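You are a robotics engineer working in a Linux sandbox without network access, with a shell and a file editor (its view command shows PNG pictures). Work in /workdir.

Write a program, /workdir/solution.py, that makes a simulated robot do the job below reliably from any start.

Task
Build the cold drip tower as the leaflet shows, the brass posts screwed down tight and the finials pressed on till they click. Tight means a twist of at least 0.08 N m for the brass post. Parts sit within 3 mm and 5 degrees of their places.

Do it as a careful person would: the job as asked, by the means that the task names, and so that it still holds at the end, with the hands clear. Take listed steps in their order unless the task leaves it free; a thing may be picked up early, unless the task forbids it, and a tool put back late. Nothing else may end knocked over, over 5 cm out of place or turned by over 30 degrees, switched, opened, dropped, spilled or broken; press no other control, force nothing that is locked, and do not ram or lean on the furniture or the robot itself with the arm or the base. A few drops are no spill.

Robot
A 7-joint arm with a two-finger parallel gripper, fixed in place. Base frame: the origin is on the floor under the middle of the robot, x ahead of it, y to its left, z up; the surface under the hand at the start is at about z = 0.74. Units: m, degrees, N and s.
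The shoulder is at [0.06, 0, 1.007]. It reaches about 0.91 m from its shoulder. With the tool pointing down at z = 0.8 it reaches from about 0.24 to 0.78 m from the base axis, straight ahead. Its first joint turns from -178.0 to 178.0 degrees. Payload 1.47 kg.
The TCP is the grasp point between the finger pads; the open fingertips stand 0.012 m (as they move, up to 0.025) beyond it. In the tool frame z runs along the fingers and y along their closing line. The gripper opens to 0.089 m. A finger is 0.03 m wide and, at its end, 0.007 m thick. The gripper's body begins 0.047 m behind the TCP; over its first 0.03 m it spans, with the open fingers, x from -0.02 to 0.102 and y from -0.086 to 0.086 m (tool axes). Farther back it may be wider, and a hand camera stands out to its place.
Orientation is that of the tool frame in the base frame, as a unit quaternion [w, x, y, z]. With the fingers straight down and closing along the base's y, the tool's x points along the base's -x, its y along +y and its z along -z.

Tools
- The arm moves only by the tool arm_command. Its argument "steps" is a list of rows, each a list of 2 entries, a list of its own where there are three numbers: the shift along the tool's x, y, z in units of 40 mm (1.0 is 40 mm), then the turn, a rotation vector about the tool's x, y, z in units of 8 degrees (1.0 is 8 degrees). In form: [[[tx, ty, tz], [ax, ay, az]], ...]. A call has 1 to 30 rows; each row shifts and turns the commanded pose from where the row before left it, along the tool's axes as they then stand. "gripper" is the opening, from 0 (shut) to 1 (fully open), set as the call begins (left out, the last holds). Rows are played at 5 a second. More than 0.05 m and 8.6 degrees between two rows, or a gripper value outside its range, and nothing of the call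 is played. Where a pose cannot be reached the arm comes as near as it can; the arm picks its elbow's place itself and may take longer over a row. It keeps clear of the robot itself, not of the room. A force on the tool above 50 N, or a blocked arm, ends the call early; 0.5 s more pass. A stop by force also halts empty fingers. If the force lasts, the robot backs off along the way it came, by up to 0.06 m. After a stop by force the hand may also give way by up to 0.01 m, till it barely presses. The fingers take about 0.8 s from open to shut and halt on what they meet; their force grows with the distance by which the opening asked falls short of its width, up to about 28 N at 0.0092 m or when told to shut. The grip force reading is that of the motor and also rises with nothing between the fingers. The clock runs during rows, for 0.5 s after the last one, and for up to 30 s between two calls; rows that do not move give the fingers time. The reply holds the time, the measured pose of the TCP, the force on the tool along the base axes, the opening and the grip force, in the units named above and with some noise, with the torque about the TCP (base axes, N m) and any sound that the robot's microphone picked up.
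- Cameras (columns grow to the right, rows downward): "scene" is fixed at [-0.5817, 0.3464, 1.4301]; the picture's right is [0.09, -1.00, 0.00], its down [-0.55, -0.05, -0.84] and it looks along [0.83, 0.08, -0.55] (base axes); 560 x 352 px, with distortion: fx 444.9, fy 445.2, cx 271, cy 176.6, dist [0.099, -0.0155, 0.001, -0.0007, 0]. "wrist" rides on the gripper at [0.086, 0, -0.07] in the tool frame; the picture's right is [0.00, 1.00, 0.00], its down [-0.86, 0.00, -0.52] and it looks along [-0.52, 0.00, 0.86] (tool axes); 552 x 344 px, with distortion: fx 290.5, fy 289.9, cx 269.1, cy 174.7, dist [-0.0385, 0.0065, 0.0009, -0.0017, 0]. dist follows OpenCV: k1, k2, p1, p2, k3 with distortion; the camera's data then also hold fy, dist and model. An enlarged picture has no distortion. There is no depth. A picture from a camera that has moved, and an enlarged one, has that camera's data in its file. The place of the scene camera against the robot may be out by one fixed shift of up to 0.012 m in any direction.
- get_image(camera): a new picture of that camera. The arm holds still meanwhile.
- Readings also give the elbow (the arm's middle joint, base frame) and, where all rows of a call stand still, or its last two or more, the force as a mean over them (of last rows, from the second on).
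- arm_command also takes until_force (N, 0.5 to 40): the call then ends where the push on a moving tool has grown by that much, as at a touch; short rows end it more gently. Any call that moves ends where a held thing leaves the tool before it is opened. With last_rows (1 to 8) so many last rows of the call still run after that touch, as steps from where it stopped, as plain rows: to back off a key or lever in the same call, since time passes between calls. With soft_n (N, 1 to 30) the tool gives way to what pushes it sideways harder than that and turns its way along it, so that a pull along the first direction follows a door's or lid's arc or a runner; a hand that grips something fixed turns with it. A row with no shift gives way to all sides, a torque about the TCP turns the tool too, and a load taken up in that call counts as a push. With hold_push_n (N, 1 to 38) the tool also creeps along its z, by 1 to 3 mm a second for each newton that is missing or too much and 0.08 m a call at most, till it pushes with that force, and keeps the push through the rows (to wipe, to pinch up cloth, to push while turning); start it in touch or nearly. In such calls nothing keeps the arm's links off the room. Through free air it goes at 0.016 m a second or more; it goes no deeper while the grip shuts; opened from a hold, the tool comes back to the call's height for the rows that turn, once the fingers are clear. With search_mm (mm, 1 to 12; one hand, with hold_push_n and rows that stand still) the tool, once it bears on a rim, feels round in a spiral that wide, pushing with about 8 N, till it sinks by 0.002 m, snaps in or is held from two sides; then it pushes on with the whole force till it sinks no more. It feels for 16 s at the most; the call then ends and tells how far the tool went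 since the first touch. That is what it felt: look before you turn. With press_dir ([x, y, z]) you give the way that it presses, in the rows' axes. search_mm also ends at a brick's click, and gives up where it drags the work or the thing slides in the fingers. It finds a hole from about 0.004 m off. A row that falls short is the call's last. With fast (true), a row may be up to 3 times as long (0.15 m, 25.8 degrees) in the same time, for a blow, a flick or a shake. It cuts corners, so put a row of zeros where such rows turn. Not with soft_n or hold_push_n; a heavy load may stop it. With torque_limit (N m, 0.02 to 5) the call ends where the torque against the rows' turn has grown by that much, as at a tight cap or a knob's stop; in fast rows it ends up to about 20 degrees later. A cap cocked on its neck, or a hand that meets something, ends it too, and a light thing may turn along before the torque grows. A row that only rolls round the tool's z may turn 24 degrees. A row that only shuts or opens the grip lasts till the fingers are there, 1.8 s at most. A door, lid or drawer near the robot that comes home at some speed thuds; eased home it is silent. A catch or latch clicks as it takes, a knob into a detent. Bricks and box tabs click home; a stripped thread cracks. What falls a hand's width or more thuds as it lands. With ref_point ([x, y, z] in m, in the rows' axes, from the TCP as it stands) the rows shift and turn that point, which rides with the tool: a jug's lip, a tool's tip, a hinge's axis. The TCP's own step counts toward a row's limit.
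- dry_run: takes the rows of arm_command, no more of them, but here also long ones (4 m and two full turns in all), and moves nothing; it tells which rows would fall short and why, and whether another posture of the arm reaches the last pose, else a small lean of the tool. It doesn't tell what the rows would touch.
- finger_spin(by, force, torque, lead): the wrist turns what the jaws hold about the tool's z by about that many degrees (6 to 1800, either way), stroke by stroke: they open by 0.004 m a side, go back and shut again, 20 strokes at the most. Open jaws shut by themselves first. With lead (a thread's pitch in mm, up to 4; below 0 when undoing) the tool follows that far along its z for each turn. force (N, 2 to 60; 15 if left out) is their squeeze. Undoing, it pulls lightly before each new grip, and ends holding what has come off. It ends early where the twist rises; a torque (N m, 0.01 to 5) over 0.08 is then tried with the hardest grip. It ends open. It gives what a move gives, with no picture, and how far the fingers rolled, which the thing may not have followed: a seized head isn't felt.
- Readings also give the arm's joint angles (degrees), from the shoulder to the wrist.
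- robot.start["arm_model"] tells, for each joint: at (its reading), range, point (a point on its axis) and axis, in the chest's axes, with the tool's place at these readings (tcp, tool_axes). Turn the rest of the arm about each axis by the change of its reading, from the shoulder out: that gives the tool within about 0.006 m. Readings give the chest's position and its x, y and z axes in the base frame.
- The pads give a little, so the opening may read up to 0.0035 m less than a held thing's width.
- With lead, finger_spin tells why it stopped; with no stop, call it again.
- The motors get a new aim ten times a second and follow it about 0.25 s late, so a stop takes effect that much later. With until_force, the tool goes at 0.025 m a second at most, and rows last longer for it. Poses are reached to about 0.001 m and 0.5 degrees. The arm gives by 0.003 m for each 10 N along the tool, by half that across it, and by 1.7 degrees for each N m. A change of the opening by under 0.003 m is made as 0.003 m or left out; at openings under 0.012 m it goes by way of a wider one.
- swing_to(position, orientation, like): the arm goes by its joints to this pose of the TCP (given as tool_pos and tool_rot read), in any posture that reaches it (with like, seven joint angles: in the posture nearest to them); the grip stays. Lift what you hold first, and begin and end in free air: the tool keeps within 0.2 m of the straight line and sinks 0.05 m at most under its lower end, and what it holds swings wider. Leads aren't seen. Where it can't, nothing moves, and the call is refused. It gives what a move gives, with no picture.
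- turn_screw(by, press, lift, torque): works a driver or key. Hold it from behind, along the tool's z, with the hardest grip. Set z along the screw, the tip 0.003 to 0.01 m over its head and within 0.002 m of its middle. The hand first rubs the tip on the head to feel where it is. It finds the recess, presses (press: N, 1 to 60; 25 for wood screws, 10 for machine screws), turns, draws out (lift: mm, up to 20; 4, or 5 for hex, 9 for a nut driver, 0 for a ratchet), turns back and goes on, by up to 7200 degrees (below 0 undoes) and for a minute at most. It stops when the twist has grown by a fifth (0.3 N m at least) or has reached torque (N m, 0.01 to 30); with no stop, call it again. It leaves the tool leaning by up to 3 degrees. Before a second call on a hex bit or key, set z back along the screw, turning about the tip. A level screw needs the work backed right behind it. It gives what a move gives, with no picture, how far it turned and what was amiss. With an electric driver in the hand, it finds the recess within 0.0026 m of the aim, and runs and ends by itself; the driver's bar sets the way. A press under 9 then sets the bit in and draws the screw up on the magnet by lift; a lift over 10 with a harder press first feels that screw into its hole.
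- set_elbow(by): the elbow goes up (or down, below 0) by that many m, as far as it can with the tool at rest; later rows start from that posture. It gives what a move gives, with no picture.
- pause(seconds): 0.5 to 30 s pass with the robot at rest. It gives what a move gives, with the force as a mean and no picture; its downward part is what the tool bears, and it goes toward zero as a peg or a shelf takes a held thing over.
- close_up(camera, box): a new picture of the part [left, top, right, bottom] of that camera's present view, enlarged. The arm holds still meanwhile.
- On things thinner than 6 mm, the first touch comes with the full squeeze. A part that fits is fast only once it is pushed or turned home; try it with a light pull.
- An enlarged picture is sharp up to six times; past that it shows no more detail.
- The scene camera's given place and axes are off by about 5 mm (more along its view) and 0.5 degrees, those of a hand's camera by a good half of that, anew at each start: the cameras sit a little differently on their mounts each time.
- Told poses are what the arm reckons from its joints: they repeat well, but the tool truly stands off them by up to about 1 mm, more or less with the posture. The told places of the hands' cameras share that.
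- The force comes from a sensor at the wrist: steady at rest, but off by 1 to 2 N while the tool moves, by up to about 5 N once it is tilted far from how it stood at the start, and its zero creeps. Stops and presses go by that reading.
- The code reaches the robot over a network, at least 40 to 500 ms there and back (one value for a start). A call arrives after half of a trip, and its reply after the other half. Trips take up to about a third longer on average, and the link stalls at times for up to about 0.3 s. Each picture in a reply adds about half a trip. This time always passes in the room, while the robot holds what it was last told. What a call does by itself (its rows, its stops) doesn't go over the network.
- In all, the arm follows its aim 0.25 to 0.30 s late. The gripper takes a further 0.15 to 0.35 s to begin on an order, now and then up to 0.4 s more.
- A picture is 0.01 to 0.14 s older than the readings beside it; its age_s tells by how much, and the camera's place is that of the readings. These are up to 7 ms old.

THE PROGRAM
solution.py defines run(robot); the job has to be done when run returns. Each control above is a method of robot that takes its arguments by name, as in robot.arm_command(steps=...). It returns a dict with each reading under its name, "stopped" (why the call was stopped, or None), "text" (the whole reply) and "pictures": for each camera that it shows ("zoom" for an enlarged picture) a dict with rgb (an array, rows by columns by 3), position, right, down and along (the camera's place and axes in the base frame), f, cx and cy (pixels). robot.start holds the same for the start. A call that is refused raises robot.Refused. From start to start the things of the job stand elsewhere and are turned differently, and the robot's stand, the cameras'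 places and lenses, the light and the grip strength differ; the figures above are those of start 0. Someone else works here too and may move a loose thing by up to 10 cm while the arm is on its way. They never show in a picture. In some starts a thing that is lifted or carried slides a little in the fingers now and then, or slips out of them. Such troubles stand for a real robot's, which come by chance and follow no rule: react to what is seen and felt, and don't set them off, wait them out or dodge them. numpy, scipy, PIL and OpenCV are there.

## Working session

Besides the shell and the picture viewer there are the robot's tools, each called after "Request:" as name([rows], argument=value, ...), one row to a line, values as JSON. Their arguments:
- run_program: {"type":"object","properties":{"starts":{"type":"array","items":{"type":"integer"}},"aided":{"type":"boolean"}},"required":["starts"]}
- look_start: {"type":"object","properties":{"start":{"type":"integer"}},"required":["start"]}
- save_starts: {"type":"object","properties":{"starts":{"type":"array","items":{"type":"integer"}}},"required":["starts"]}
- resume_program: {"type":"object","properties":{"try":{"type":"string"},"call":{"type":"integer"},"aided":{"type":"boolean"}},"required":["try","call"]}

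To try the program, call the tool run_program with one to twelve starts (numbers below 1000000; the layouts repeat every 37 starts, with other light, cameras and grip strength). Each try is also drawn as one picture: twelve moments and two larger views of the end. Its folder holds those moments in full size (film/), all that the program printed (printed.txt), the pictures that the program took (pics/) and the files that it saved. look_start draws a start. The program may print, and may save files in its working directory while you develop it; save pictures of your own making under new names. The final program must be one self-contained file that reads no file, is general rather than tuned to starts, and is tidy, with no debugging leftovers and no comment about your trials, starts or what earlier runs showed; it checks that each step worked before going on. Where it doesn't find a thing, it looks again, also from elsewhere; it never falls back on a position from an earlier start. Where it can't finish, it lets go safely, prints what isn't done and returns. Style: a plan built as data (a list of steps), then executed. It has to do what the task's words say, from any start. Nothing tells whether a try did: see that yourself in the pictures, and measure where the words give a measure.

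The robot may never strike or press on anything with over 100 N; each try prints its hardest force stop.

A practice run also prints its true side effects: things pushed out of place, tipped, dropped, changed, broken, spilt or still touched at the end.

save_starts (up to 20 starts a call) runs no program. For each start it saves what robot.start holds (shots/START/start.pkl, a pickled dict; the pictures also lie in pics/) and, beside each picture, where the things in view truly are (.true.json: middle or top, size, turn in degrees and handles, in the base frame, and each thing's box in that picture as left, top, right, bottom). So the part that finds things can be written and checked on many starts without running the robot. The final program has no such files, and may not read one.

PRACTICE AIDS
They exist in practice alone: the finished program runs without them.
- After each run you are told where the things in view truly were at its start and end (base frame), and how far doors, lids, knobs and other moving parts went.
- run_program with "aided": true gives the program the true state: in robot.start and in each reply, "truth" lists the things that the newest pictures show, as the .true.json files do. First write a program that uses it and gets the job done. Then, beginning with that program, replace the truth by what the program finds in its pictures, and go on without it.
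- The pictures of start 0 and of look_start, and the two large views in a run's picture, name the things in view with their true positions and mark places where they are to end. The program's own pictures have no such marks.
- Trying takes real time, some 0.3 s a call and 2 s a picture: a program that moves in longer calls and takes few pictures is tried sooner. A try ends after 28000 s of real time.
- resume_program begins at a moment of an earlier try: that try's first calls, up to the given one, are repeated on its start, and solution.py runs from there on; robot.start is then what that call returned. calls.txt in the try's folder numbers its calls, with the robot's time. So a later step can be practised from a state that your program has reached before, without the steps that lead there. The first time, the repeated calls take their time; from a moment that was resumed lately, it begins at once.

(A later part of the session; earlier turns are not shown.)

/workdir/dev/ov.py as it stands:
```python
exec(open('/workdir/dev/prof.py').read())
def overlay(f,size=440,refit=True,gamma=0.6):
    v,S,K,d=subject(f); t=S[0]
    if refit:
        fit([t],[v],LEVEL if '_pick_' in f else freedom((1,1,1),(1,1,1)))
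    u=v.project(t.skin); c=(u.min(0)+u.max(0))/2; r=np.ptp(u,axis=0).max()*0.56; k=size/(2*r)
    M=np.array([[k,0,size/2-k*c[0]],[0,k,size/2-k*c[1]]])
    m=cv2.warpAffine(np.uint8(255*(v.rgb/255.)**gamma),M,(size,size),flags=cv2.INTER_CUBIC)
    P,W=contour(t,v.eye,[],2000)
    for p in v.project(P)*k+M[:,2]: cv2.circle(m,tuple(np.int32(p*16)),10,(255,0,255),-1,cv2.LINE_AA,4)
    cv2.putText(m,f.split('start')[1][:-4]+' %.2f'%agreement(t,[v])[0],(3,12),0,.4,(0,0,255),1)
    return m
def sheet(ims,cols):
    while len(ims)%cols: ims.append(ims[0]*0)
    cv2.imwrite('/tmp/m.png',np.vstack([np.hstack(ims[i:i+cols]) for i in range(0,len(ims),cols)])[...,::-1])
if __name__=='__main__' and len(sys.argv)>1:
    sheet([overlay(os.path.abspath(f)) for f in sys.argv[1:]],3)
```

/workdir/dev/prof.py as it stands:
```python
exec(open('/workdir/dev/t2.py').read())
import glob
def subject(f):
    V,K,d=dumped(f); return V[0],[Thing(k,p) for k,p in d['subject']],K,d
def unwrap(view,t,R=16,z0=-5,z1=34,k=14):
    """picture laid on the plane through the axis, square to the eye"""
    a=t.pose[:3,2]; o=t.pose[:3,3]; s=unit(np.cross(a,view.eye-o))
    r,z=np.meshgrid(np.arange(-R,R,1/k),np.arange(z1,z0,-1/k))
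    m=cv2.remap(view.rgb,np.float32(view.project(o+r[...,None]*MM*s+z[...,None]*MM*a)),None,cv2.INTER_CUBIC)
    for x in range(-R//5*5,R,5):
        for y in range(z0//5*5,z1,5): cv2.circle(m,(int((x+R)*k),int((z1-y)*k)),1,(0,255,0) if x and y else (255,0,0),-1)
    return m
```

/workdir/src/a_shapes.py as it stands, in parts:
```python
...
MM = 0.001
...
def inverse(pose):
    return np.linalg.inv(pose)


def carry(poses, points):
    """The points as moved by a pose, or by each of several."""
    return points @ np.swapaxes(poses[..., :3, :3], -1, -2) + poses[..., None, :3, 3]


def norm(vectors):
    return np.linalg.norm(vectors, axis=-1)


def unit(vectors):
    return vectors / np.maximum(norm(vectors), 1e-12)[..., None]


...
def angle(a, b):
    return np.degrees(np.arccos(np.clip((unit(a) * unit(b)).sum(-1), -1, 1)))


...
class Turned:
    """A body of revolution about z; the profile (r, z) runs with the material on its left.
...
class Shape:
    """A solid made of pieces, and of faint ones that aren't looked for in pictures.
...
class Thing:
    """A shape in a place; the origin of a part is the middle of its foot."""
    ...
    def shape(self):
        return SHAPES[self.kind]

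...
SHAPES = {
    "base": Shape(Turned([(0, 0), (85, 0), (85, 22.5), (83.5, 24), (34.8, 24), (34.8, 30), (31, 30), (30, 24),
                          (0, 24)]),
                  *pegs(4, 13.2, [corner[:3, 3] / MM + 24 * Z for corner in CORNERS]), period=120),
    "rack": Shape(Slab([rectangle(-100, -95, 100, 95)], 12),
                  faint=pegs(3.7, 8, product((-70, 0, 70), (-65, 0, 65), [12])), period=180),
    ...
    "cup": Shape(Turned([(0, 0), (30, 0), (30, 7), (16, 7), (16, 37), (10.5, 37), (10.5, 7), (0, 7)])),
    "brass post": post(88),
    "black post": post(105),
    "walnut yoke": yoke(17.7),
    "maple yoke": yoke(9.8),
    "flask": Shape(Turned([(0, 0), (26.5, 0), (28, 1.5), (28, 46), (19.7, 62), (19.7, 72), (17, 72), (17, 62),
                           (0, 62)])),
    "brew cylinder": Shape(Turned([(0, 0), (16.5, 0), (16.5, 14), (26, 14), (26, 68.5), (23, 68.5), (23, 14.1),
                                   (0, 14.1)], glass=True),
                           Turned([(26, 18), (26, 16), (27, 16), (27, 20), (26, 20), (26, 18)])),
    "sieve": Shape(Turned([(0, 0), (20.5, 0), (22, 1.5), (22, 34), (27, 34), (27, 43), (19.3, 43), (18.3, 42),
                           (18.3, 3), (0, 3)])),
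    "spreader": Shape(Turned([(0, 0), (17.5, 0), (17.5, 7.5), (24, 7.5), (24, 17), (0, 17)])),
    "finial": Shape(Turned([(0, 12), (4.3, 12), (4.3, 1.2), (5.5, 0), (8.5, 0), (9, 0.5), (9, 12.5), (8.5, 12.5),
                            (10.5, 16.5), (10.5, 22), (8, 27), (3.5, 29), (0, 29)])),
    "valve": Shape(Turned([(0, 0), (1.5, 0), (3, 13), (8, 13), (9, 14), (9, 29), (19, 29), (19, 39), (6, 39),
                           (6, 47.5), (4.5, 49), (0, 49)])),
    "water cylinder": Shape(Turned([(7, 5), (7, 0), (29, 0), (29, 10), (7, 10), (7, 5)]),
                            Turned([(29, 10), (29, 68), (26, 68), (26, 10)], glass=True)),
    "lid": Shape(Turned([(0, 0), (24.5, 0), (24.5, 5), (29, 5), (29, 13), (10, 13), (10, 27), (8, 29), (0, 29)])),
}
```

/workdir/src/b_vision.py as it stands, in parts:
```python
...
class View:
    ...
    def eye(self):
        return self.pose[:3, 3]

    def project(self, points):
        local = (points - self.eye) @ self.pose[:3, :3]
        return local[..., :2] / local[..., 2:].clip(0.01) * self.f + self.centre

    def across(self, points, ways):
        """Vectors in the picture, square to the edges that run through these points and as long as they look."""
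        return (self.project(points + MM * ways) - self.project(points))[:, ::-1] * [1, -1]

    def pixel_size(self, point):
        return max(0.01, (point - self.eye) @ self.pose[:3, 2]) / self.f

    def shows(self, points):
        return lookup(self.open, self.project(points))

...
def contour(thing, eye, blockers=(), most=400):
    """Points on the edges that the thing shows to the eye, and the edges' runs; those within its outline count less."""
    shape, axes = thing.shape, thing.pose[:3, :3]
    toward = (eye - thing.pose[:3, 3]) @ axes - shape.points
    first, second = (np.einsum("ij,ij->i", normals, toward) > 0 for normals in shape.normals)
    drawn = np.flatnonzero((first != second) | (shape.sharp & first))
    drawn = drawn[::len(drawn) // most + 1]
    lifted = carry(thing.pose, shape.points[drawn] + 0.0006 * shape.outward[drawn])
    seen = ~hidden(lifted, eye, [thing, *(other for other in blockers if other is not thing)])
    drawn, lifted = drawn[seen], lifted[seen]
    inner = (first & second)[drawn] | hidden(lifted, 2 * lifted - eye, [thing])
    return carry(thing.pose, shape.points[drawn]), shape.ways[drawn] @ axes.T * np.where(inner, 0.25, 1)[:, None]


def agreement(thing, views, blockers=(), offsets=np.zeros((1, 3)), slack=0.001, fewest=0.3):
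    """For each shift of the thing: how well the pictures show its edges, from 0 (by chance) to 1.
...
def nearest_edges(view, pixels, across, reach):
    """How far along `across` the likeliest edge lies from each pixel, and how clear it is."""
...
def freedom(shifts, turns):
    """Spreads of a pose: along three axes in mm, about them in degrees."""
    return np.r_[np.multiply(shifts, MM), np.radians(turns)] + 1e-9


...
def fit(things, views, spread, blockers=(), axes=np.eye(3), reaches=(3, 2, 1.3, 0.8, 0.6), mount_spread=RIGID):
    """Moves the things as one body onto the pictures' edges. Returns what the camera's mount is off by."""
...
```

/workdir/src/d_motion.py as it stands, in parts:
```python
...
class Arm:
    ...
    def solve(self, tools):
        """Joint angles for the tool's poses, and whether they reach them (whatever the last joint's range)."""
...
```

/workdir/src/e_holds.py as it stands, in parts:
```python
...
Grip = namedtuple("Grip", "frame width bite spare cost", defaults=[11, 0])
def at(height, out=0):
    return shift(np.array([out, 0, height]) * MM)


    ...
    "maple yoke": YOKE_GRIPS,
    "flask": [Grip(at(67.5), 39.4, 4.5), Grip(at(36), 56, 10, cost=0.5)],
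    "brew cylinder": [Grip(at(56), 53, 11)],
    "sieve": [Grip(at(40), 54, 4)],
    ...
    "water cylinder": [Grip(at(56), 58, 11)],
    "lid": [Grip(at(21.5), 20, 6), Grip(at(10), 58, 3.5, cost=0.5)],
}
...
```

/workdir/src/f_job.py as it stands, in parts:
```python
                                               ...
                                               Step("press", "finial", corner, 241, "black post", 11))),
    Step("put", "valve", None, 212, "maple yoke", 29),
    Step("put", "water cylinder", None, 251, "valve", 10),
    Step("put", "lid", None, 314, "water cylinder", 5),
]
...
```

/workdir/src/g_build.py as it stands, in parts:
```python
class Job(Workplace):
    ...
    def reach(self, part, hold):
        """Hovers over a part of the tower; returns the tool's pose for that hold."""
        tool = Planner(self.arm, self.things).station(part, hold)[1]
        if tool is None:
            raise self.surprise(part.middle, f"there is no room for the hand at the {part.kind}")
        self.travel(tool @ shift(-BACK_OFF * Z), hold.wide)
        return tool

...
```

View /tmp/m.png

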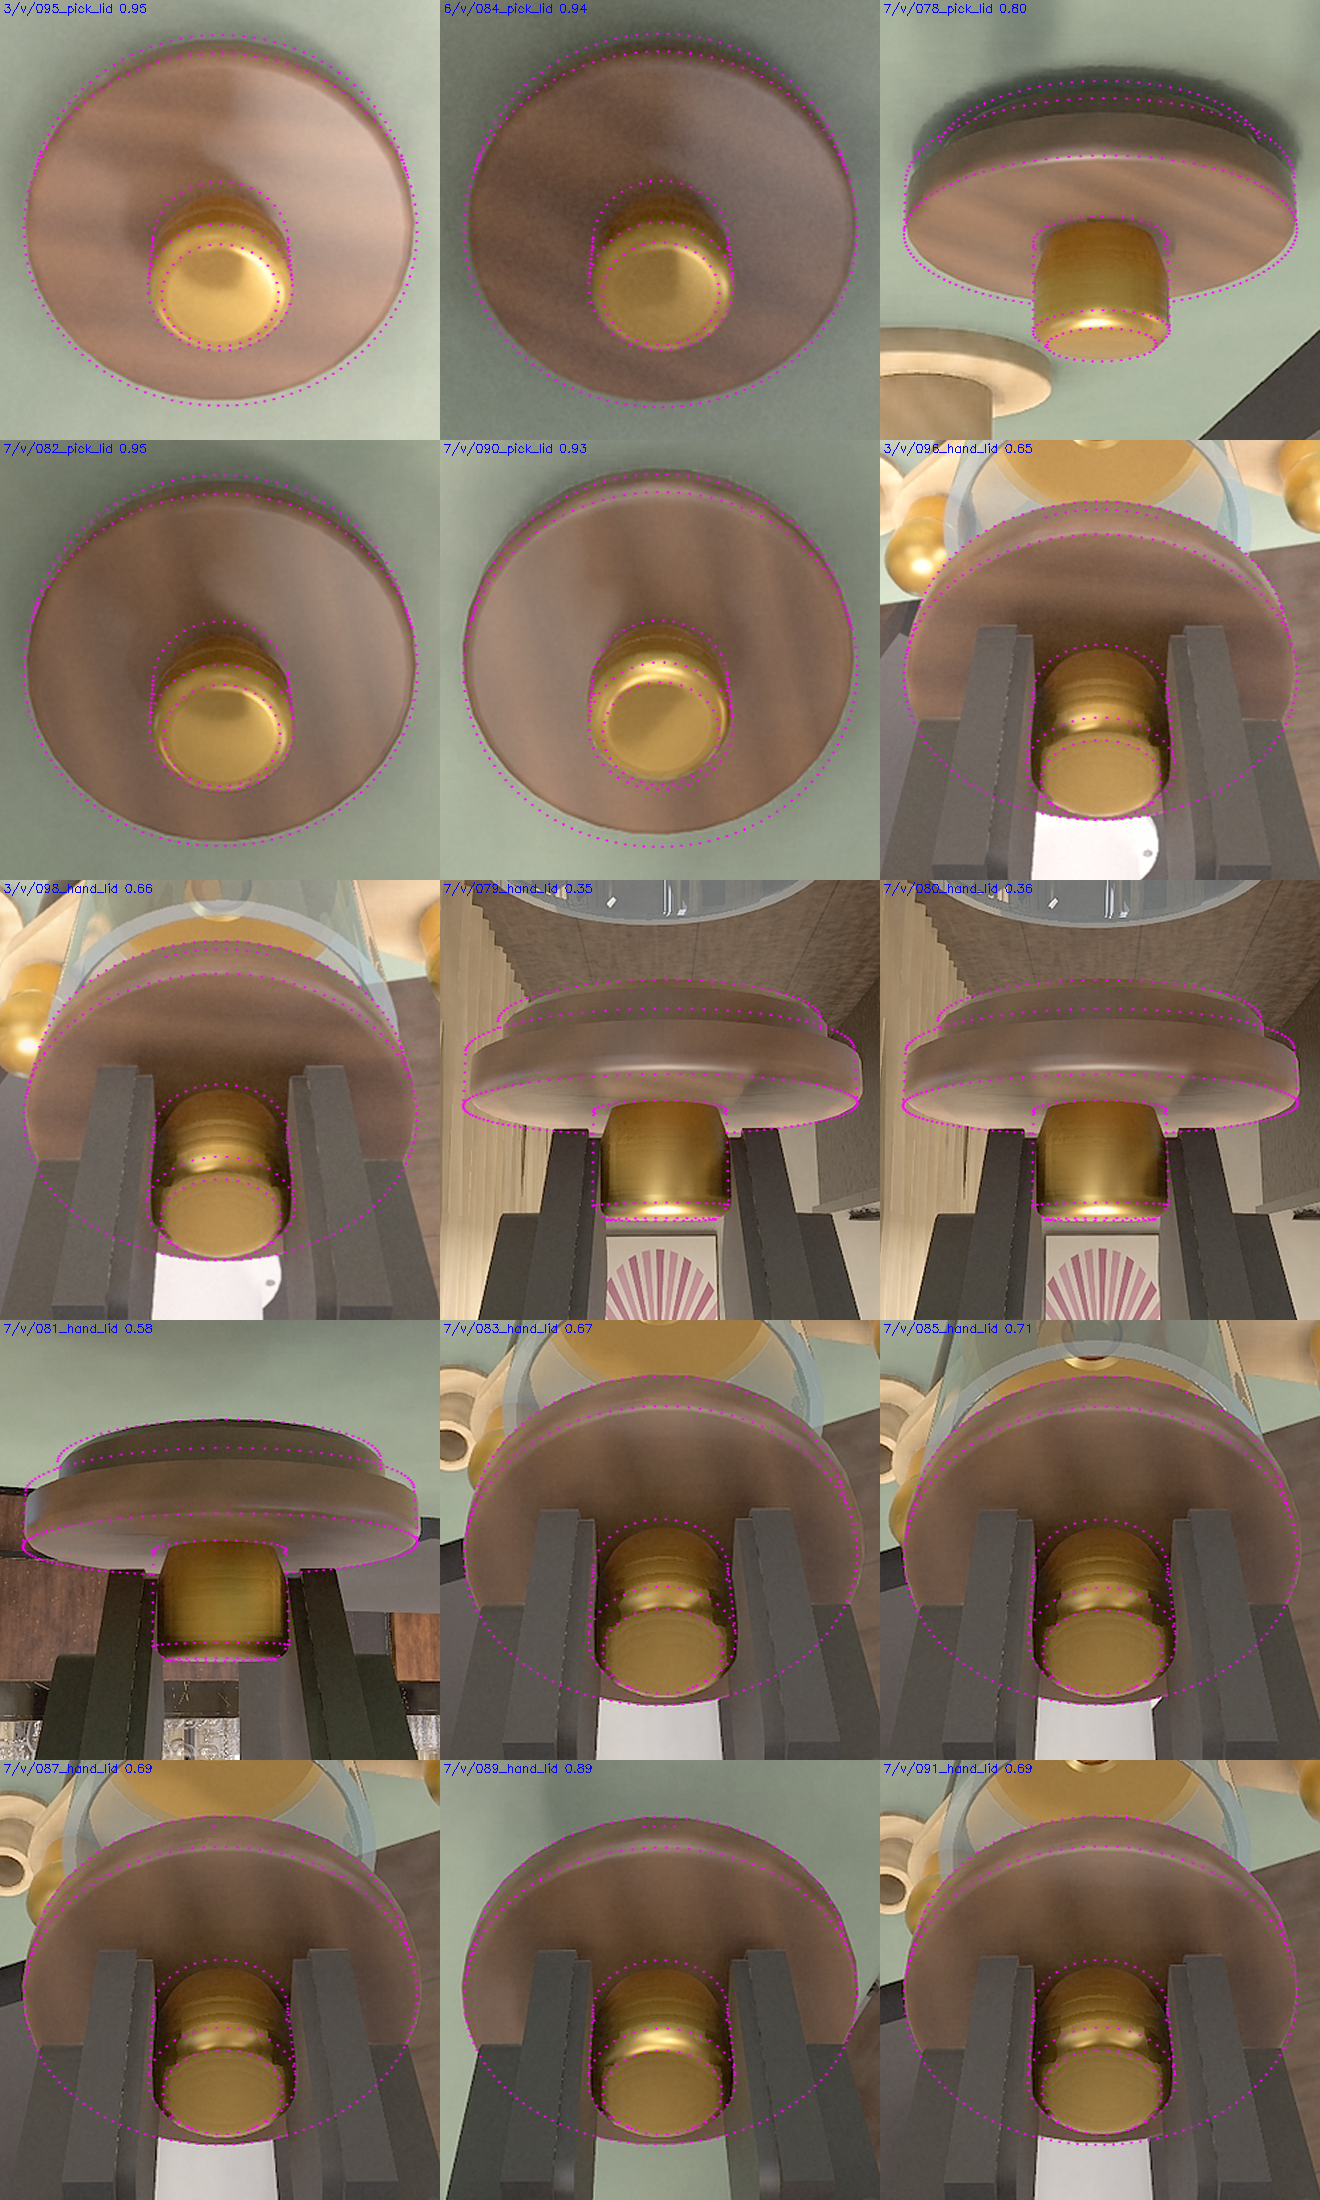

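```bash
cd /workdir && ls runs/01[45]_start*/v/*{valve,water}*.pkl | sed 's/runs\///; s/.pkl//; s/_start/s/; s/\/v\//:/' | tr '\n' ' '; python3 dev/ov.py $(ls runs/015_start{0,3,6,7}/v/*pick_valve.pkl | head -5) runs/015_start{3,6,7}/v/*hand_valve.pkl runs/015_start{3,6,7}/v/*check_valve.pkl 2>&1 | tail -3
```

```text
015s0:076_pick_valve 015s3:085_pick_valve 015s3:086_pick_valve 015s3:087_hand_valve 015s3:089_check_valve 015s3:090_pick_watercylinder 015s3:091_pick_watercylinder 015s3:092_hand_watercylinder 015s3:094_check_watercylinder 015s6:076_pick_valve 015s6:077_hand_valve 015s6:079_check_valve 015s6:080_pick_watercylinder 015s6:081_hand_watercylinder 015s6:083_check_watercylinder 015s7:070_pick_valve 015s7:071_hand_valve 015s7:073_check_valve 015s7:074_pick_watercylinder 015s7:075_hand_watercylinder 015s7:077_check_watercylinder 
```

View /tmp/m.png

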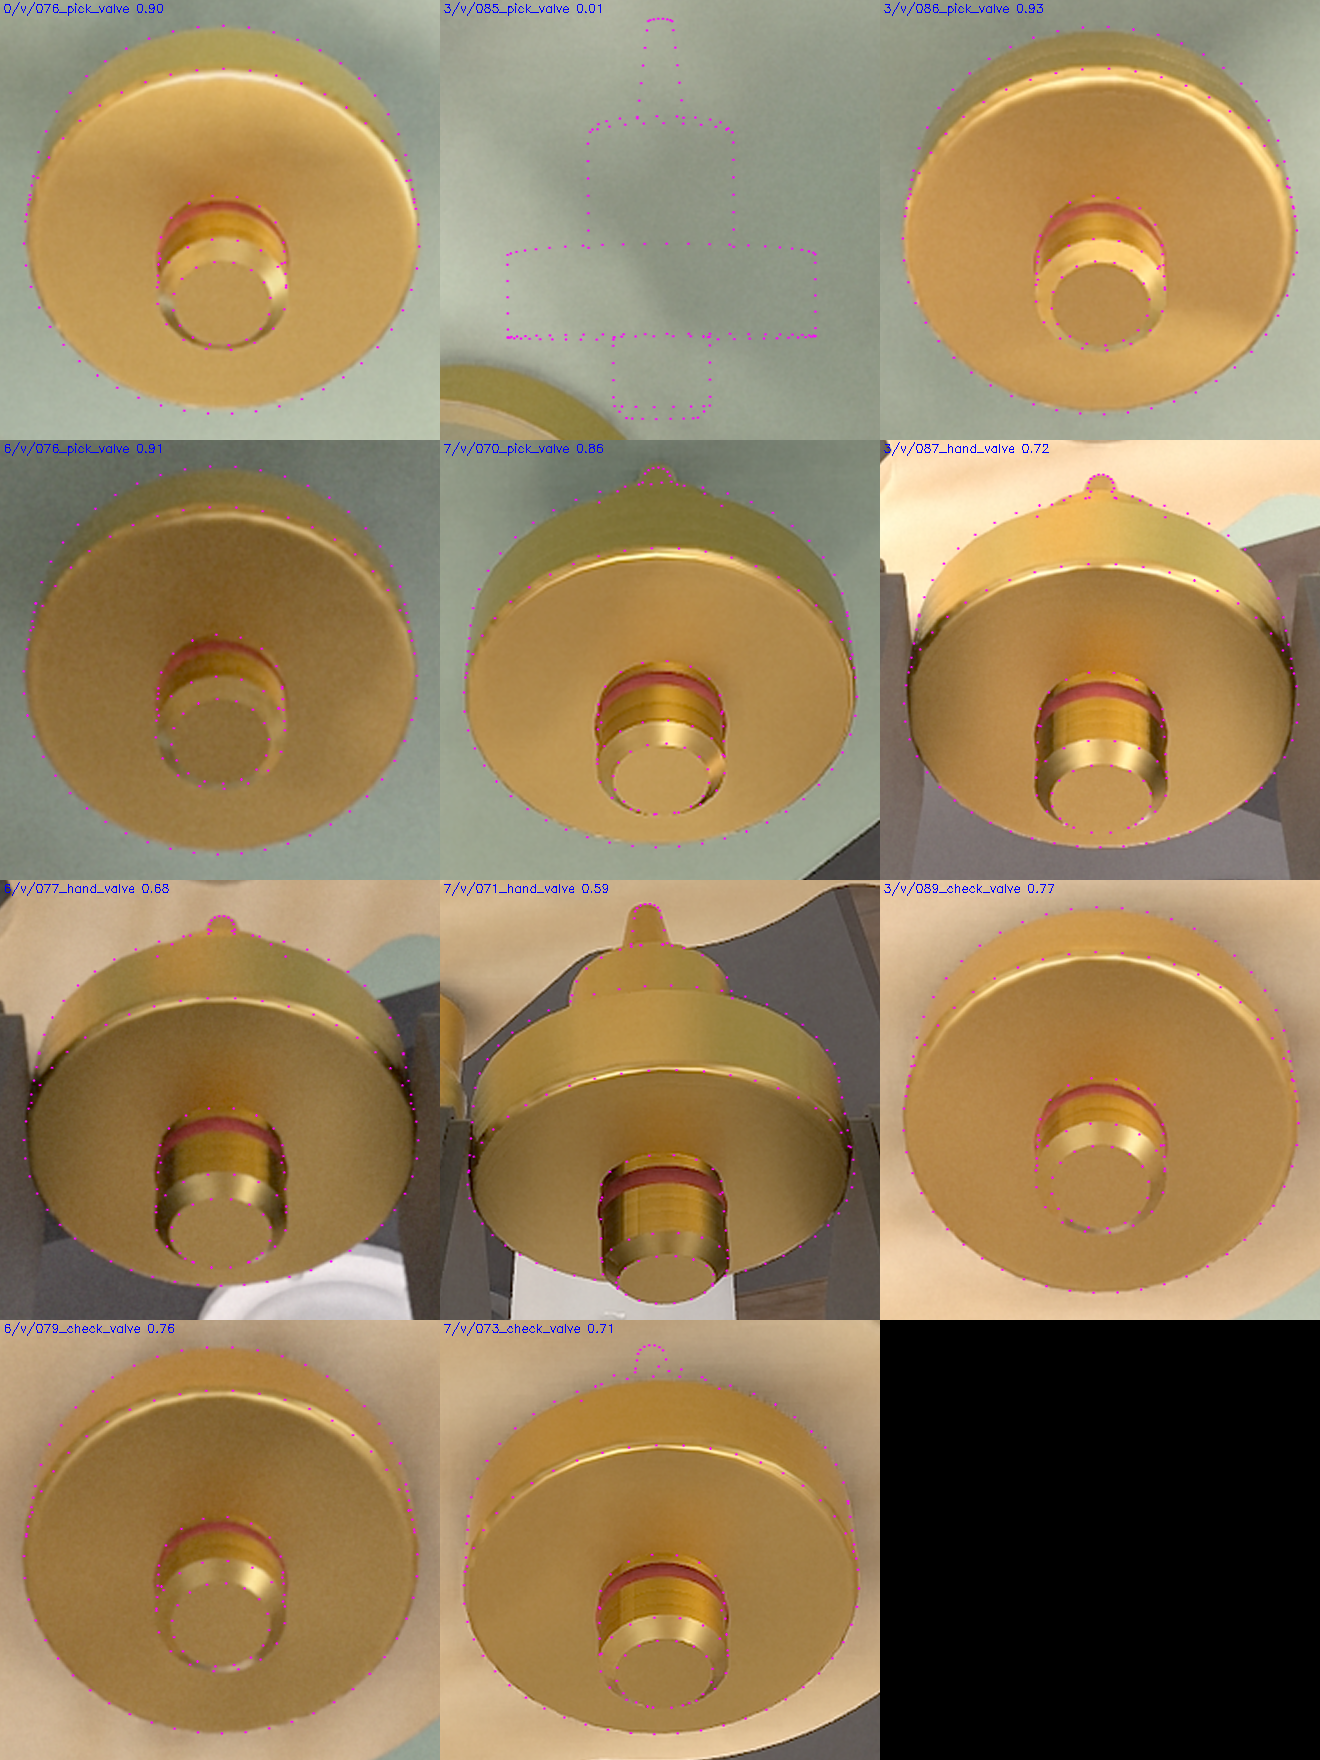

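```bash
cd /workdir && python3 dev/ov.py runs/015_start{6,7}/v/*pick_water*.pkl runs/015_start{6,7}/v/*hand_water*.pkl runs/015_start{6,7}/v/*check_water*.pkl $(ls runs/015_start{3,7}/v/*pick_brew*.pkl | head -2) $(ls runs/015_start{3,7}/v/*hand_brew*.pkl | head -2) $(ls runs/015_start{3,7}/v/*check_brew*.pkl | head -2) 2>&1 | tail -3
```

```text
(no output)
```

View /tmp/m.png

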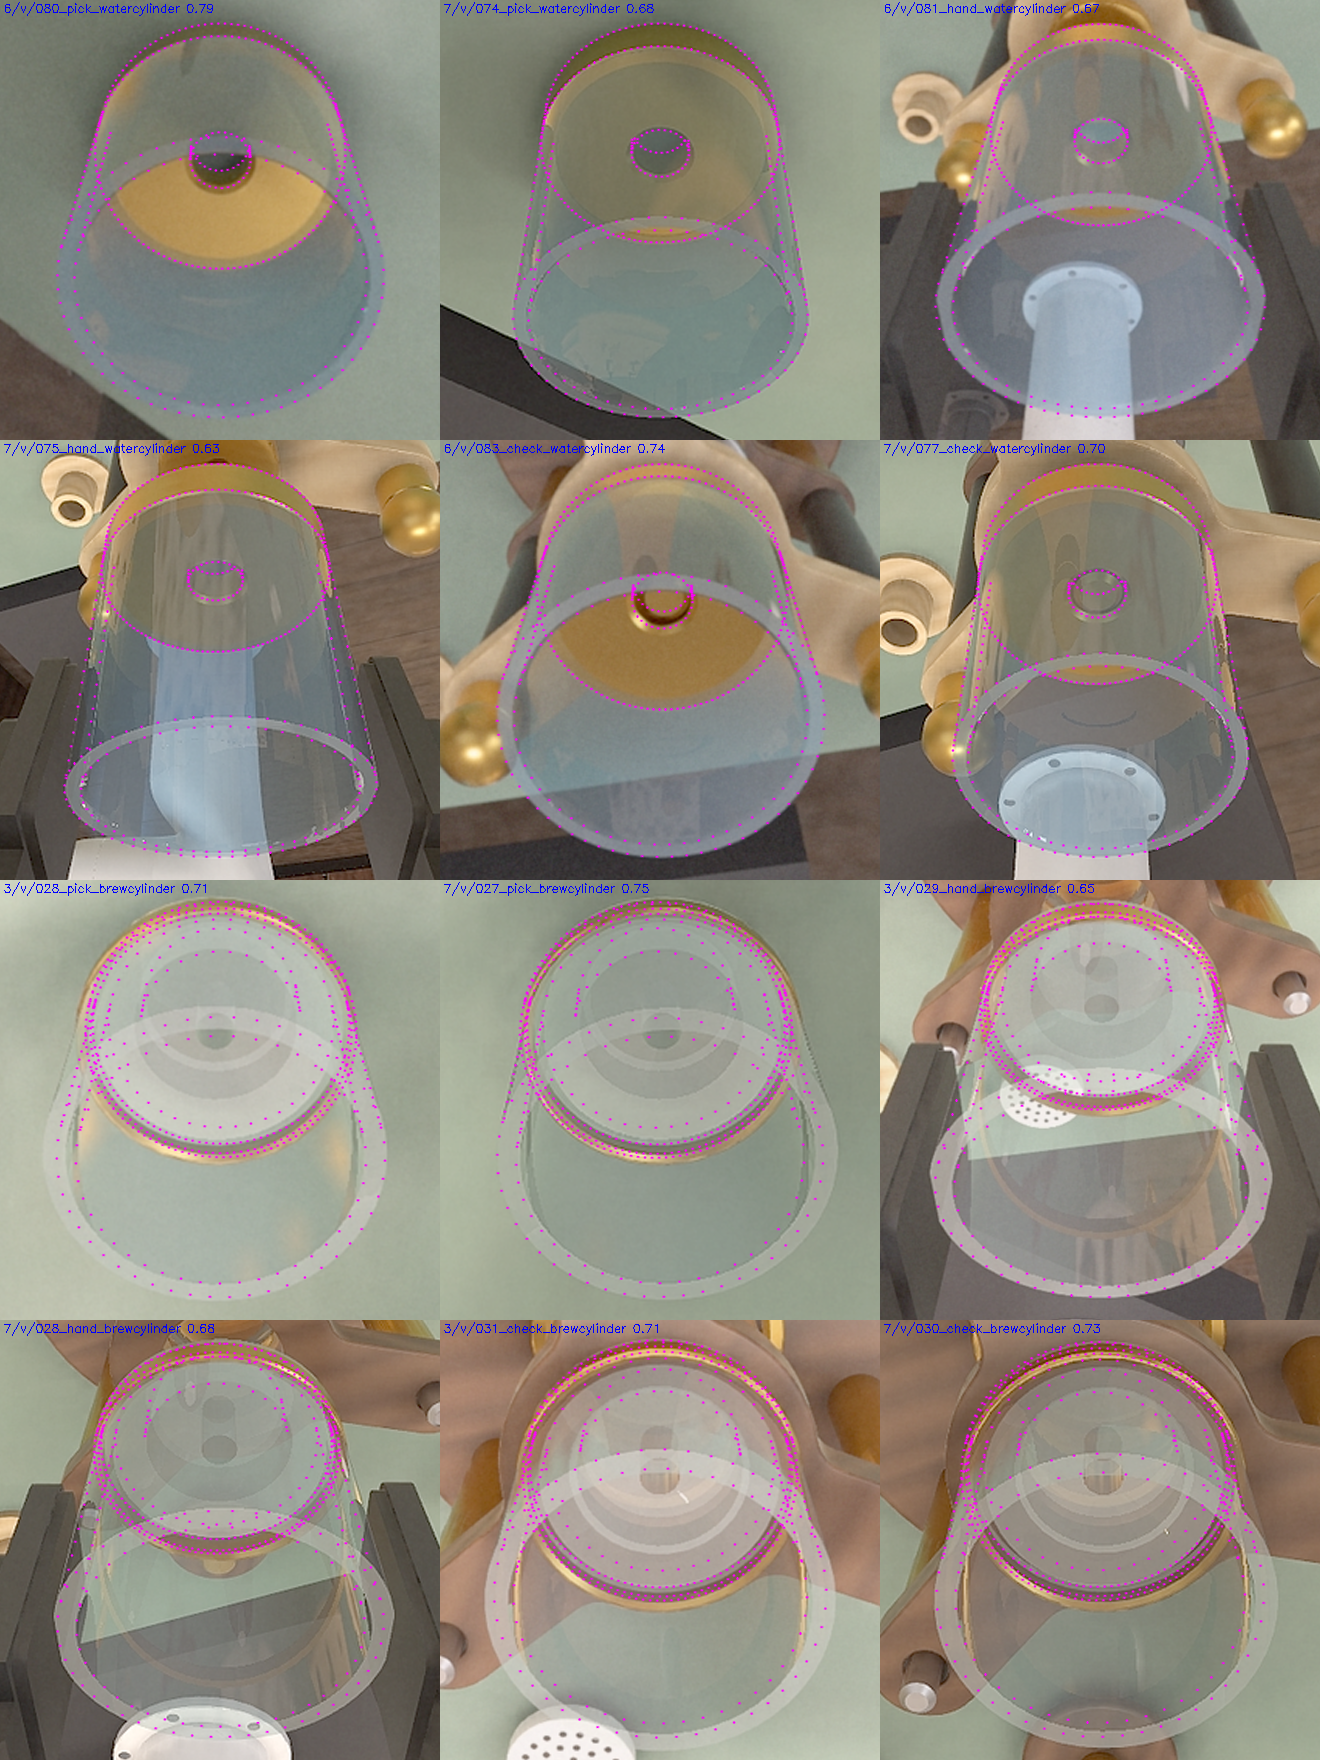

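```bash
cd /workdir && cat > dev/refit.py <<'E'
import sys; ARGS=sys.argv[1:]; sys.argv=sys.argv[:1]
exec(open('/workdir/dev/ov.py').read())
def refit(kind,profiles,glass,files,its=5,reach=(1.5,1,0.8,0.6,0.6)):
    profiles=[np.array(p,float) for p in profiles]; first=np.vstack(profiles).copy()
    data=[]
    for f in files:
        v,S,K,d=subject(f)
        if agreement(S[0],[v])[0]>0.5: data.append((f,v,S[0],[k for k in K if norm(k.middle-S[0].middle)>0.005]))
    for it in range(its):
        SHAPES[kind]=Shape(*[Turned(p,glass=g) for p,g in zip(profiles,glass)])
        allv=np.vstack(profiles); n=len(allv); segs=[]; o=0
        for p in profiles: segs+=[(o+i,o+i+1) for i in range(len(p)-1)]; o+=len(p)
        segs=np.array(segs); H=np.zeros((2*n,2*n)); g=np.zeros(2*n); ag=[]
        for f,v,t,K in data:
            sp=freedom((2,2,0.3),(0,0,0)) if '_pick_' in f and t.pose[2,2]>0.999 else freedom((1,1,1),(1,1,1))
            fit([t],[v],sp,K,reaches=(1.5,0.8)); ag.append(agreement(t,[v],K)[0])
            P,W=contour(t,v.eye,K,1500); s=v.shows(P); P,W=P[s],W[s]
            ac=unit(v.across(P,W)); px=v.project(P); size=v.pixel_size(t.middle); span=reach[it]*MM/size
            gap,clear=nearest_edges(v,px,ac,span)
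            nrm=np.column_stack([ac,-(ac*(px-v.centre)).sum(1)/v.f]); pull=nrm@v.pose[:3,:3].T*(v.f/((P-v.eye)@v.pose[:3,2]))[:,None]*size
            gap=gap*size/MM; w=clear/(1+(2.5*gap/reach[it])**2)
            L=carry(inverse(t.pose),P)/MM; rz=np.column_stack([norm(L[:,:2]),L[:,2]]); pl=pull@t.pose[:3,:3]
            pr=np.column_stack([(pl[:,:2]*unit(L[:,:2])).sum(1),pl[:,2]])
            a,b=allv[segs[:,0]],allv[segs[:,1]]; fr=(((rz[:,None]-a)*(b-a)).sum(2)/((b-a)**2).sum(1)).clip(0,1)
            k=norm(rz[:,None]-a-fr[...,None]*(b-a)).argmin(1); r=np.arange(len(k)); fr=fr[r,k]
            J=np.zeros((len(k),n,2)); J[r,segs[k,0]]+=pr*(1-fr)[:,None]; J[r,segs[k,1]]+=pr*fr[:,None]; J=J.reshape(len(k),-1)
            Q=np.hstack([pull,np.cross(P-t.middle,pull)])*sp/MM
            A=np.linalg.inv(Q.T*w@Q+0.3*np.eye(6)); B=J.T*w@Q
            H+=J.T*w@J-B@A@B.T; g+=J.T*w@gap-B@A@(Q.T*w@gap)
        pri=np.where((first==0),1e6,6).ravel()
        st=np.linalg.solve(H+np.diag(pri),g-pri*(allv-first).ravel()).reshape(-1,2); o=0
        for p in profiles: p+=st[o:o+len(p)]; o+=len(p)
        if it in(0,its-1): print(kind,len(data),'agree',round(np.mean(ag),3))
    info=np.diag(H).reshape(-1,2); o=0
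    for p in profiles:
        print('  ',', '.join('(%.1f, %.1f)%s'%(*q,'' if info[o+i].max()>30 else '?') for i,q in enumerate(p))); o+=len(p)
def postp(s): return [(0,14),(4.5,14),(4.5,0),(8.4,0),(9,0.6),(9,s-0.6),(8.4,s),(4,s),(4,s+21),(2.5,s+23),(0,s+23)]
P={
 'brew cylinder':([[(0,0),(16.5,0),(16.5,14),(27,14),(27,68.5),(23,68.5),(23,18),(0,18)],[(27,18),(27,16),(28,16),(28,20),(27,20),(27,18)]],[1,0]),
 'lid':([[(0,0),(24.5,0),(24.5,6),(29,6),(29,12),(28,13),(8,13),(10,19),(10,27),(8,29),(0,29)]],[0]),
 'valve':([[(0,0),(1.5,0),(3,13),(8,13),(9,14),(9,30),(19,30),(19,38.2),(18.2,39),(6,39),(6,47.5),(4.5,49),(0,49)]],[0]),
 'sieve':([[(0,0),(20.5,0),(22,1.5),(22,34),(27,34),(27,43),(19.3,43),(18.3,42),(18.3,3),(0,3)]],[0]),
 'spreader':([[(0,0),(17.5,0),(17.5,7.5),(24,7.5),(24,16),(23,17),(0,17)]],[0]),
 'flask':([[(0,0),(26.5,0),(28,1.5),(28,46),(19.7,62),(19.7,72),(17,72),(17,62),(0,62)]],[0]),
 'finial':([[(0,12),(4.3,12),(4.3,1.2),(5.5,0),(8.5,0),(9,0.5),(9,12.5),(8.5,12.6),(10.5,16.5),(10.5,22),(8,27),(3.5,29),(0,29)]],[0]),
 'brass post':([postp(88)],[0]),'black post':([postp(105)],[0]),
 'water cylinder':([[(7,5),(7,0),(29,0),(29,10),(7,10),(7,5)],[(29,10),(29,68),(26,68),(26,10)]],[0,1]),
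}
for kind in ARGS or P:
    k=kind.replace(' ',''); fs=sorted(glob.glob(f'/workdir/runs/01[4-9]_start*/v/*_{k}.pkl'))
    refit(kind,*P[kind],fs[::len(fs)//40+1])
E
time python3 dev/refit.py
```

```text
brew cylinder 25 agree 0.679
brew cylinder 25 agree 0.701
   (-0.0, 0.0)?, (16.5, -0.0), (16.5, 13.9), (26.8, 14.0), (27.1, 68.5), (23.5, 68.5), (23.6, 18.7), (0.0, 18.0)?
   (27.1, 18.0)?, (26.9, 15.9), (27.3, 15.7), (27.9, 19.6), (26.8, 20.2), (27.0, 18.0)?
lid 18 agree 0.776
lid 18 agree 0.803
   (0.0, -0.0)?, (25.2, -0.0), (24.6, 5.8)?, (28.8, 6.3), (28.8, 11.7), (28.0, 13.2), (8.1, 13.0), (10.0, 19.0), (9.7, 27.0), (8.1, 29.1), (-0.0, 29.0)?
valve 10 agree 0.787
valve 10 agree 0.79
   (0.0, -0.0)?, (1.7, -0.0)?, (3.0, 13.0)?, (8.0, 13.0)?, (9.1, 13.9)?, (9.0, 30.0)?, (19.0, 29.9), (19.0, 38.2), (18.4, 39.2), (6.1, 39.1), (6.0, 47.5), (4.5, 49.0), (-0.0, 49.0)?
sieve 20 agree 0.73
sieve 20 agree 0.75
   (-0.0, 0.0)?, (20.3, 0.0)?, (21.4, 2.2), (22.3, 34.0)?, (27.1, 34.1), (27.1, 42.3), (19.5, 42.8), (18.5, 41.7), (18.0, 3.0), (-0.0, 3.0)?
spreader 18 agree 0.865
spreader 18 agree 0.884
   (-0.0, 0.0)?, (17.5, 0.0)?, (17.5, 7.5)?, (23.8, 7.5), (23.9, 16.0), (23.8, 16.9), (-0.0, 17.0)?
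flask 27 agree 0.745
flask 27 agree 0.755
   (0.0, 0.0)?, (26.5, 0.0)?, (28.0, 1.7), (28.0, 45.5), (20.0, 62.0), (20.0, 72.2), (17.4, 72.2), (16.8, 62.0), (0.0, 62.0)?
finial 28 agree 0.721
finial 28 agree 0.72
   (0.0, 12.0)?, (4.3, 12.0)?, (4.2, 1.0), (5.4, -0.0), (8.5, 0.0), (9.0, 0.6), (9.1, 12.7), (9.0, 12.7), (10.5, 16.4), (10.5, 22.2), (8.0, 26.9), (3.5, 29.0)?, (-0.0, 29.0)?
brass post 31 agree 0.723
brass post 31 agree 0.722
   (0.0, 14.0)?, (4.5, 14.0)?, (4.5, 0.0)?, (8.4, -0.0)?, (9.0, 0.5), (9.1, 87.4), (8.7, 88.0), (4.1, 88.0), (4.0, 109.3), (2.5, 110.9), (-0.0, 111.0)?
black post 28 agree 0.736
black post 28 agree 0.746
   (0.0, 14.0)?, (4.5, 14.0)?, (4.5, 0.0)?, (8.4, -0.0)?, (9.0, 0.5), (8.9, 104.4), (8.8, 104.9), (4.1, 105.0), (4.0, 126.4), (2.5, 128.0), (0.0, 128.0)?
water cylinder 10 agree 0.719
water cylinder 10 agree 0.731
   (7.0, 5.0)?, (7.3, 0.0)?, (28.9, 0.0), (29.0, 10.3), (6.7, 9.4), (6.9, 5.0)?
   (29.0, 10.0), (29.1, 68.0), (26.4, 68.0), (25.6, 10.0)
real	0m16.339s
user	0m16.238s
sys	0m0.080s
```

```bash
cd /workdir && cp -r src /tmp/src_bak2 && python3 - <<'E'
import re
def sub(f,a,b):
    s=open(f).read(); assert s.count(a)==1,(f,a,s.count(a)); open(f,'w').write(s.replace(a,b))
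A='src/a_shapes.py'
sub(A,'''(28, 46), (19.7, 62), (19.7, 72), (17, 72), (17, 62),
                           (0, 62)])),''','''(28, 45.5), (20, 62), (20, 72), (17.3, 72), (17, 62),
                           (0, 62)])),''')
sub(A,'''(16.5, 14), (26, 14), (26, 68.5), (23, 68.5), (23, 14.1),
                                   (0, 14.1)], glass=True),
                           Turned([(26, 18), (26, 16), (27, 16), (27, 20), (26, 20), (26, 18)])),''','''(16.5, 14), (27, 14), (27, 68.5), (23.5, 68.5), (23.5, 18.5),
                                   (0, 18.5)], glass=True),
                           Turned([(27, 18), (27, 16), (27.7, 16), (27.7, 20), (27, 20), (27, 18)])),''')
sub(A,'''(0, 0), (20.5, 0), (22, 1.5), (22, 34), (27, 34), (27, 43), (19.3, 43), (18.3, 42),
                           (18.3, 3), (0, 3)])),''','''(0, 0), (20.3, 0), (22, 2), (22, 34), (27, 34), (27, 42.6), (19.5, 42.8), (18.4, 41.7),
                           (18.2, 3), (0, 3)])),''')
sub(A,'(9, 29), (19, 29), (19, 39), (6, 39),\n                           (6, 47.5)','(9, 30), (19, 30), (19, 38.4), (18.4, 39),\n                           (6, 39), (6, 47.5)')
sub(A,'(26, 68), (26, 10)]','(26.3, 68), (26.3, 10)]')
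sub(A,'''(0, 0), (24.5, 0), (24.5, 5), (29, 5), (29, 13), (10, 13), (10, 27), (8, 29), (0, 29)])),''','''(0, 0), (25, 0), (25, 6), (28.9, 6), (28.9, 11.8), (28, 13), (8, 13), (10, 19), (10, 27),
                         (8, 29), (0, 29)])),''')
sub('src/e_holds.py','Grip(at(67.5), 39.4, 4.5)','Grip(at(67.5), 40, 4.5)')
sub('src/e_holds.py','Grip(at(56), 53, 11)','Grip(at(56), 54, 11)')
sub('src/e_holds.py','Grip(at(21.5), 20, 6), Grip(at(10), 58, 3.5, cost=0.5)','Grip(at(22), 20, 6), Grip(at(10), 58, 3.5, cost=0.5)')
F='src/f_job.py'
sub(F,'None, 212, "maple yoke", 29','None, 211, "maple yoke", 30')
sub(F,'None, 251, "valve", 10','None, 250, "valve", 10')
sub(F,'None, 314, "water cylinder", 5','None, 312, "water cylinder", 6')
sub('src/b_vision.py','drawn = drawn[::len(drawn) // most + 1]','drawn = drawn[np.arange(len(drawn)) * 0.618 % 1 * len(drawn) < most]')
E
cat > dev/handset.py <<'E'
import sys; ARGS=sys.argv[1:]; sys.argv=sys.argv[:1]
exec(open('/workdir/dev/ov.py').read())
def truth_of(d,t):
    near=[k for k in d['truth'] or [] if NAMES.get(k['name'],k['name'])==t.kind and 'centre' in k]
    return near and min(near,key=lambda k:norm(k['centre']-t.middle))
if __name__=='__main__' and ARGS==['list']:
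  for f in sorted(glob.glob('/workdir/runs/01[4-9]_start*/v/*_hand_*.pkl')):
    v,S,K,d=subject(f); h=Thing(*d['held']); k=truth_of(d,h); T=d['tool'][:3,:3]
    if not k: continue
    e=(k['centre']-h.middle)*1000
    if h.shape.period: e[:2]=0
    if norm(e)>2 or abs(k['tilt']-angle(h.pose[:3,2],Z))>3: print(f[14:-4],'world',e.round(1),'tool',(e@T).round(1),k['tilt'],round(angle(h.pose[:3,2],Z)))
E
python3 dev/handset.py list
```

```text
014_start0/v/002_hand_brasspost world [-239.4  176.4  -52.8] tool [   7.3 -297.4   52.2] 0 0
014_start0/v/059_hand_finial world [ 1.1 -2.3 -1.9] tool [ 1.9  0.4 -2.5] 5 6
014_start0/v/066_hand_finial world [104.2  27.8 -37.4] tool [ 37.1  36.3 101.7] 0 1
014_start0/v/068_hand_finial world [  4.4  -3.4 -36.7] tool [36.7 -0.9  5.3] 0 0
014_start0/v/070_hand_finial world [  2.1  -3.6 -39. ] tool [39.  -2.1  3.6] 0 15
014_start0/v/072_hand_finial world [  6.2  -6.3 -37.2] tool [ 33.6   2.5 -18.1] 0 0
014_start0/v/074_hand_finial world [ 17.  -10.2 -37.4] tool [ 30.9   1.2 -28.9] 5 1
014_start0/v/076_hand_finial world [  6.4  -5.8 -37.1] tool [ 33.5   2.3 -18.1] 0 0
014_start0/v/078_hand_finial world [  7.3  -6.3 -36.8] tool [ 33.    2.4 -18.7] 0 0
014_start3/v/002_hand_brasspost world [-221.6  215.3  -51.8] tool [ -57.3 -303.3   53.5] 0 1
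014_start3/v/057_hand_finial world [ -76.6  275.1 -283.9] tool [  48.4 -282.   283.4] 85 0
014_start3/v/067_hand_finial world [-4.1  4.   2.4] tool [-3.8  0.   4.9] 1 12
014_start3/v/069_hand_finial world [-4.   4.7  1.3] tool [-4.   0.1  4.9] 13 0
014_start3/v/071_hand_finial world [-4.7  5.1  1.3] tool [-4.4 -0.3  5.5] 10 0
014_start3/v/073_hand_finial world [-5.7  6.1  0.8] tool [-4.5 -0.3  7. ] 6 1
014_start3/v/075_hand_finial world [-5.4  5.3  0.3] tool [-3.9  0.   6.5] 8 0
014_start3/v/077_hand_finial world [-5.   5.8  0.8] tool [-4.3  0.1  6.4] 10 0
014_start3/v/079_hand_finial world [-5.1  5.6  1.4] tool [-4.8  0.2  6. ] 13 0
015_start0/v/008_hand_brasspost world [104.4  27.7 -38.8] tool [82.5 69.4 39.2] 0 0
015_start0/v/020_hand_flask world [ 0.4 -0.4 -5.3] tool [-0.   0.6  5.3] 0 0
015_start0/v/038_hand_spreader world [-0.4 -1.2 -1.7] tool [-0.7  0.4  2. ] 1 0
015_start0/v/057_hand_mapleyoke world [ 0.   0.  -3.1] tool [-0.   0.   3.1] 4 0
015_start0/v/066_hand_finial world [104.1  28.2 -37.4] tool [ 37.8  37.1 101.2] 0 0
015_start11/v/008_hand_brasspost world [ -1.  107.9 -40.1] tool [  -8.8 -105.7   44.6] 0 0
015_start11/v/030_hand_walnutyoke world [ 0.  0. -4.] tool [-0.  0.  4.] 3 0
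015_start3/v/008_hand_brasspost world [103.4  28.1 -39.4] tool [100.4  36.8  39.8] 0 1
015_start3/v/057_hand_finial world [ -76.3  275.  -283. ] tool [266.8  99.3 283.7] 85 0
015_start3/v/067_hand_finial world [ 0.2 -0.  -3.1] tool [ 3.  -0.2  0.8] 1 0
015_start3/v/069_hand_finial world [ -1.4 -18.3   1.4] tool [  7.6   0.  -16.7] 14 0
015_start3/v/070_hand_finial world [-4.6 17.7  0.8] tool [  7.9   0.  -16.5] 14 0
015_start3/v/072_hand_finial world [ 2.  -3.7 11.7] tool [ 8.6 -0.4 -8.9] 100 85
015_start3/v/074_hand_finial world [-0.9  0.  -7.2] tool [-5.2 -0.8  5. ] 6 0
015_start3/v/076_hand_finial world [-0.8  0.7 -6.5] tool [-4.2 -1.   4.9] 6 0
015_start3/v/078_hand_finial world [-5.6  3.4 -0.3] tool [-4.8 -1.   4.3] 84 85
015_start5/v/002_hand_brasspost world [  0.1   0.4 -16.5] tool [ 0.  -0.4 16.5] 0 0
015_start5/v/003_hand_brasspost world [ -0.2   0.1 -16.1] tool [-0.2 -0.1 16.1] 0 0
015_start5/v/004_hand_brasspost world [  0.6   0.1 -15.9] tool [ 0.2 -0.5 15.9] 0 0
015_start6/v/002_hand_brasspost world [ 76.5 246.9 -52. ] tool [  33.  -256.6   51.1] 0 0
015_start6/v/029_hand_brewcylinder world [2.7 0.2 0.3] tool [ 2.1 -0.6 -1.5] 0 0
015_start6/v/053_hand_mapleyoke world [ 0.   0.  -5.3] tool [ 0.  -0.   5.3] 4 0
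015_start6/v/055_hand_mapleyoke world [ 0.   0.  -1.3] tool [0.  0.  1.3] 4 0
015_start6/v/070_hand_finial world [-93.2 -52.3 -37.2] tool [  37.  -100.7   36. ] 0 0
015_start6/v/072_hand_finial world [-93.6 -50.  -16. ] tool [  15.8 -100.7   33.6] 0 0
015_start6/v/087_hand_lid world [ 0.4  0.2 -0.4] tool [ 0.4 -0.2  0.4] 4 0
015_start7/v/014_hand_brasspost world [ 92.3  52.9 -38.7] tool [ 52.1 -92.7  38.9] 0 0
015_start7/v/056_hand_finial world [  92.5  305.9 -283.4] tool [-407.7  127.1   -7. ] 85 0
015_start7/v/085_hand_lid world [ 3.8 -1.2  3.5] tool [ 3.9 -0.2 -3.5] 1 0
015_start7/v/087_hand_lid world [ 2.8 -1.   3.9] tool [ 2.9 -0.  -4. ] 1 0
015_start7/v/089_hand_lid world [ 1.9 -2.7  2.7] tool [ 3.1 -0.8 -2.8] 1 0
015_start7/v/091_hand_lid world [ 1.8 -0.7  0.8] tool [ 2.  -0.  -0.8] 0 0
```

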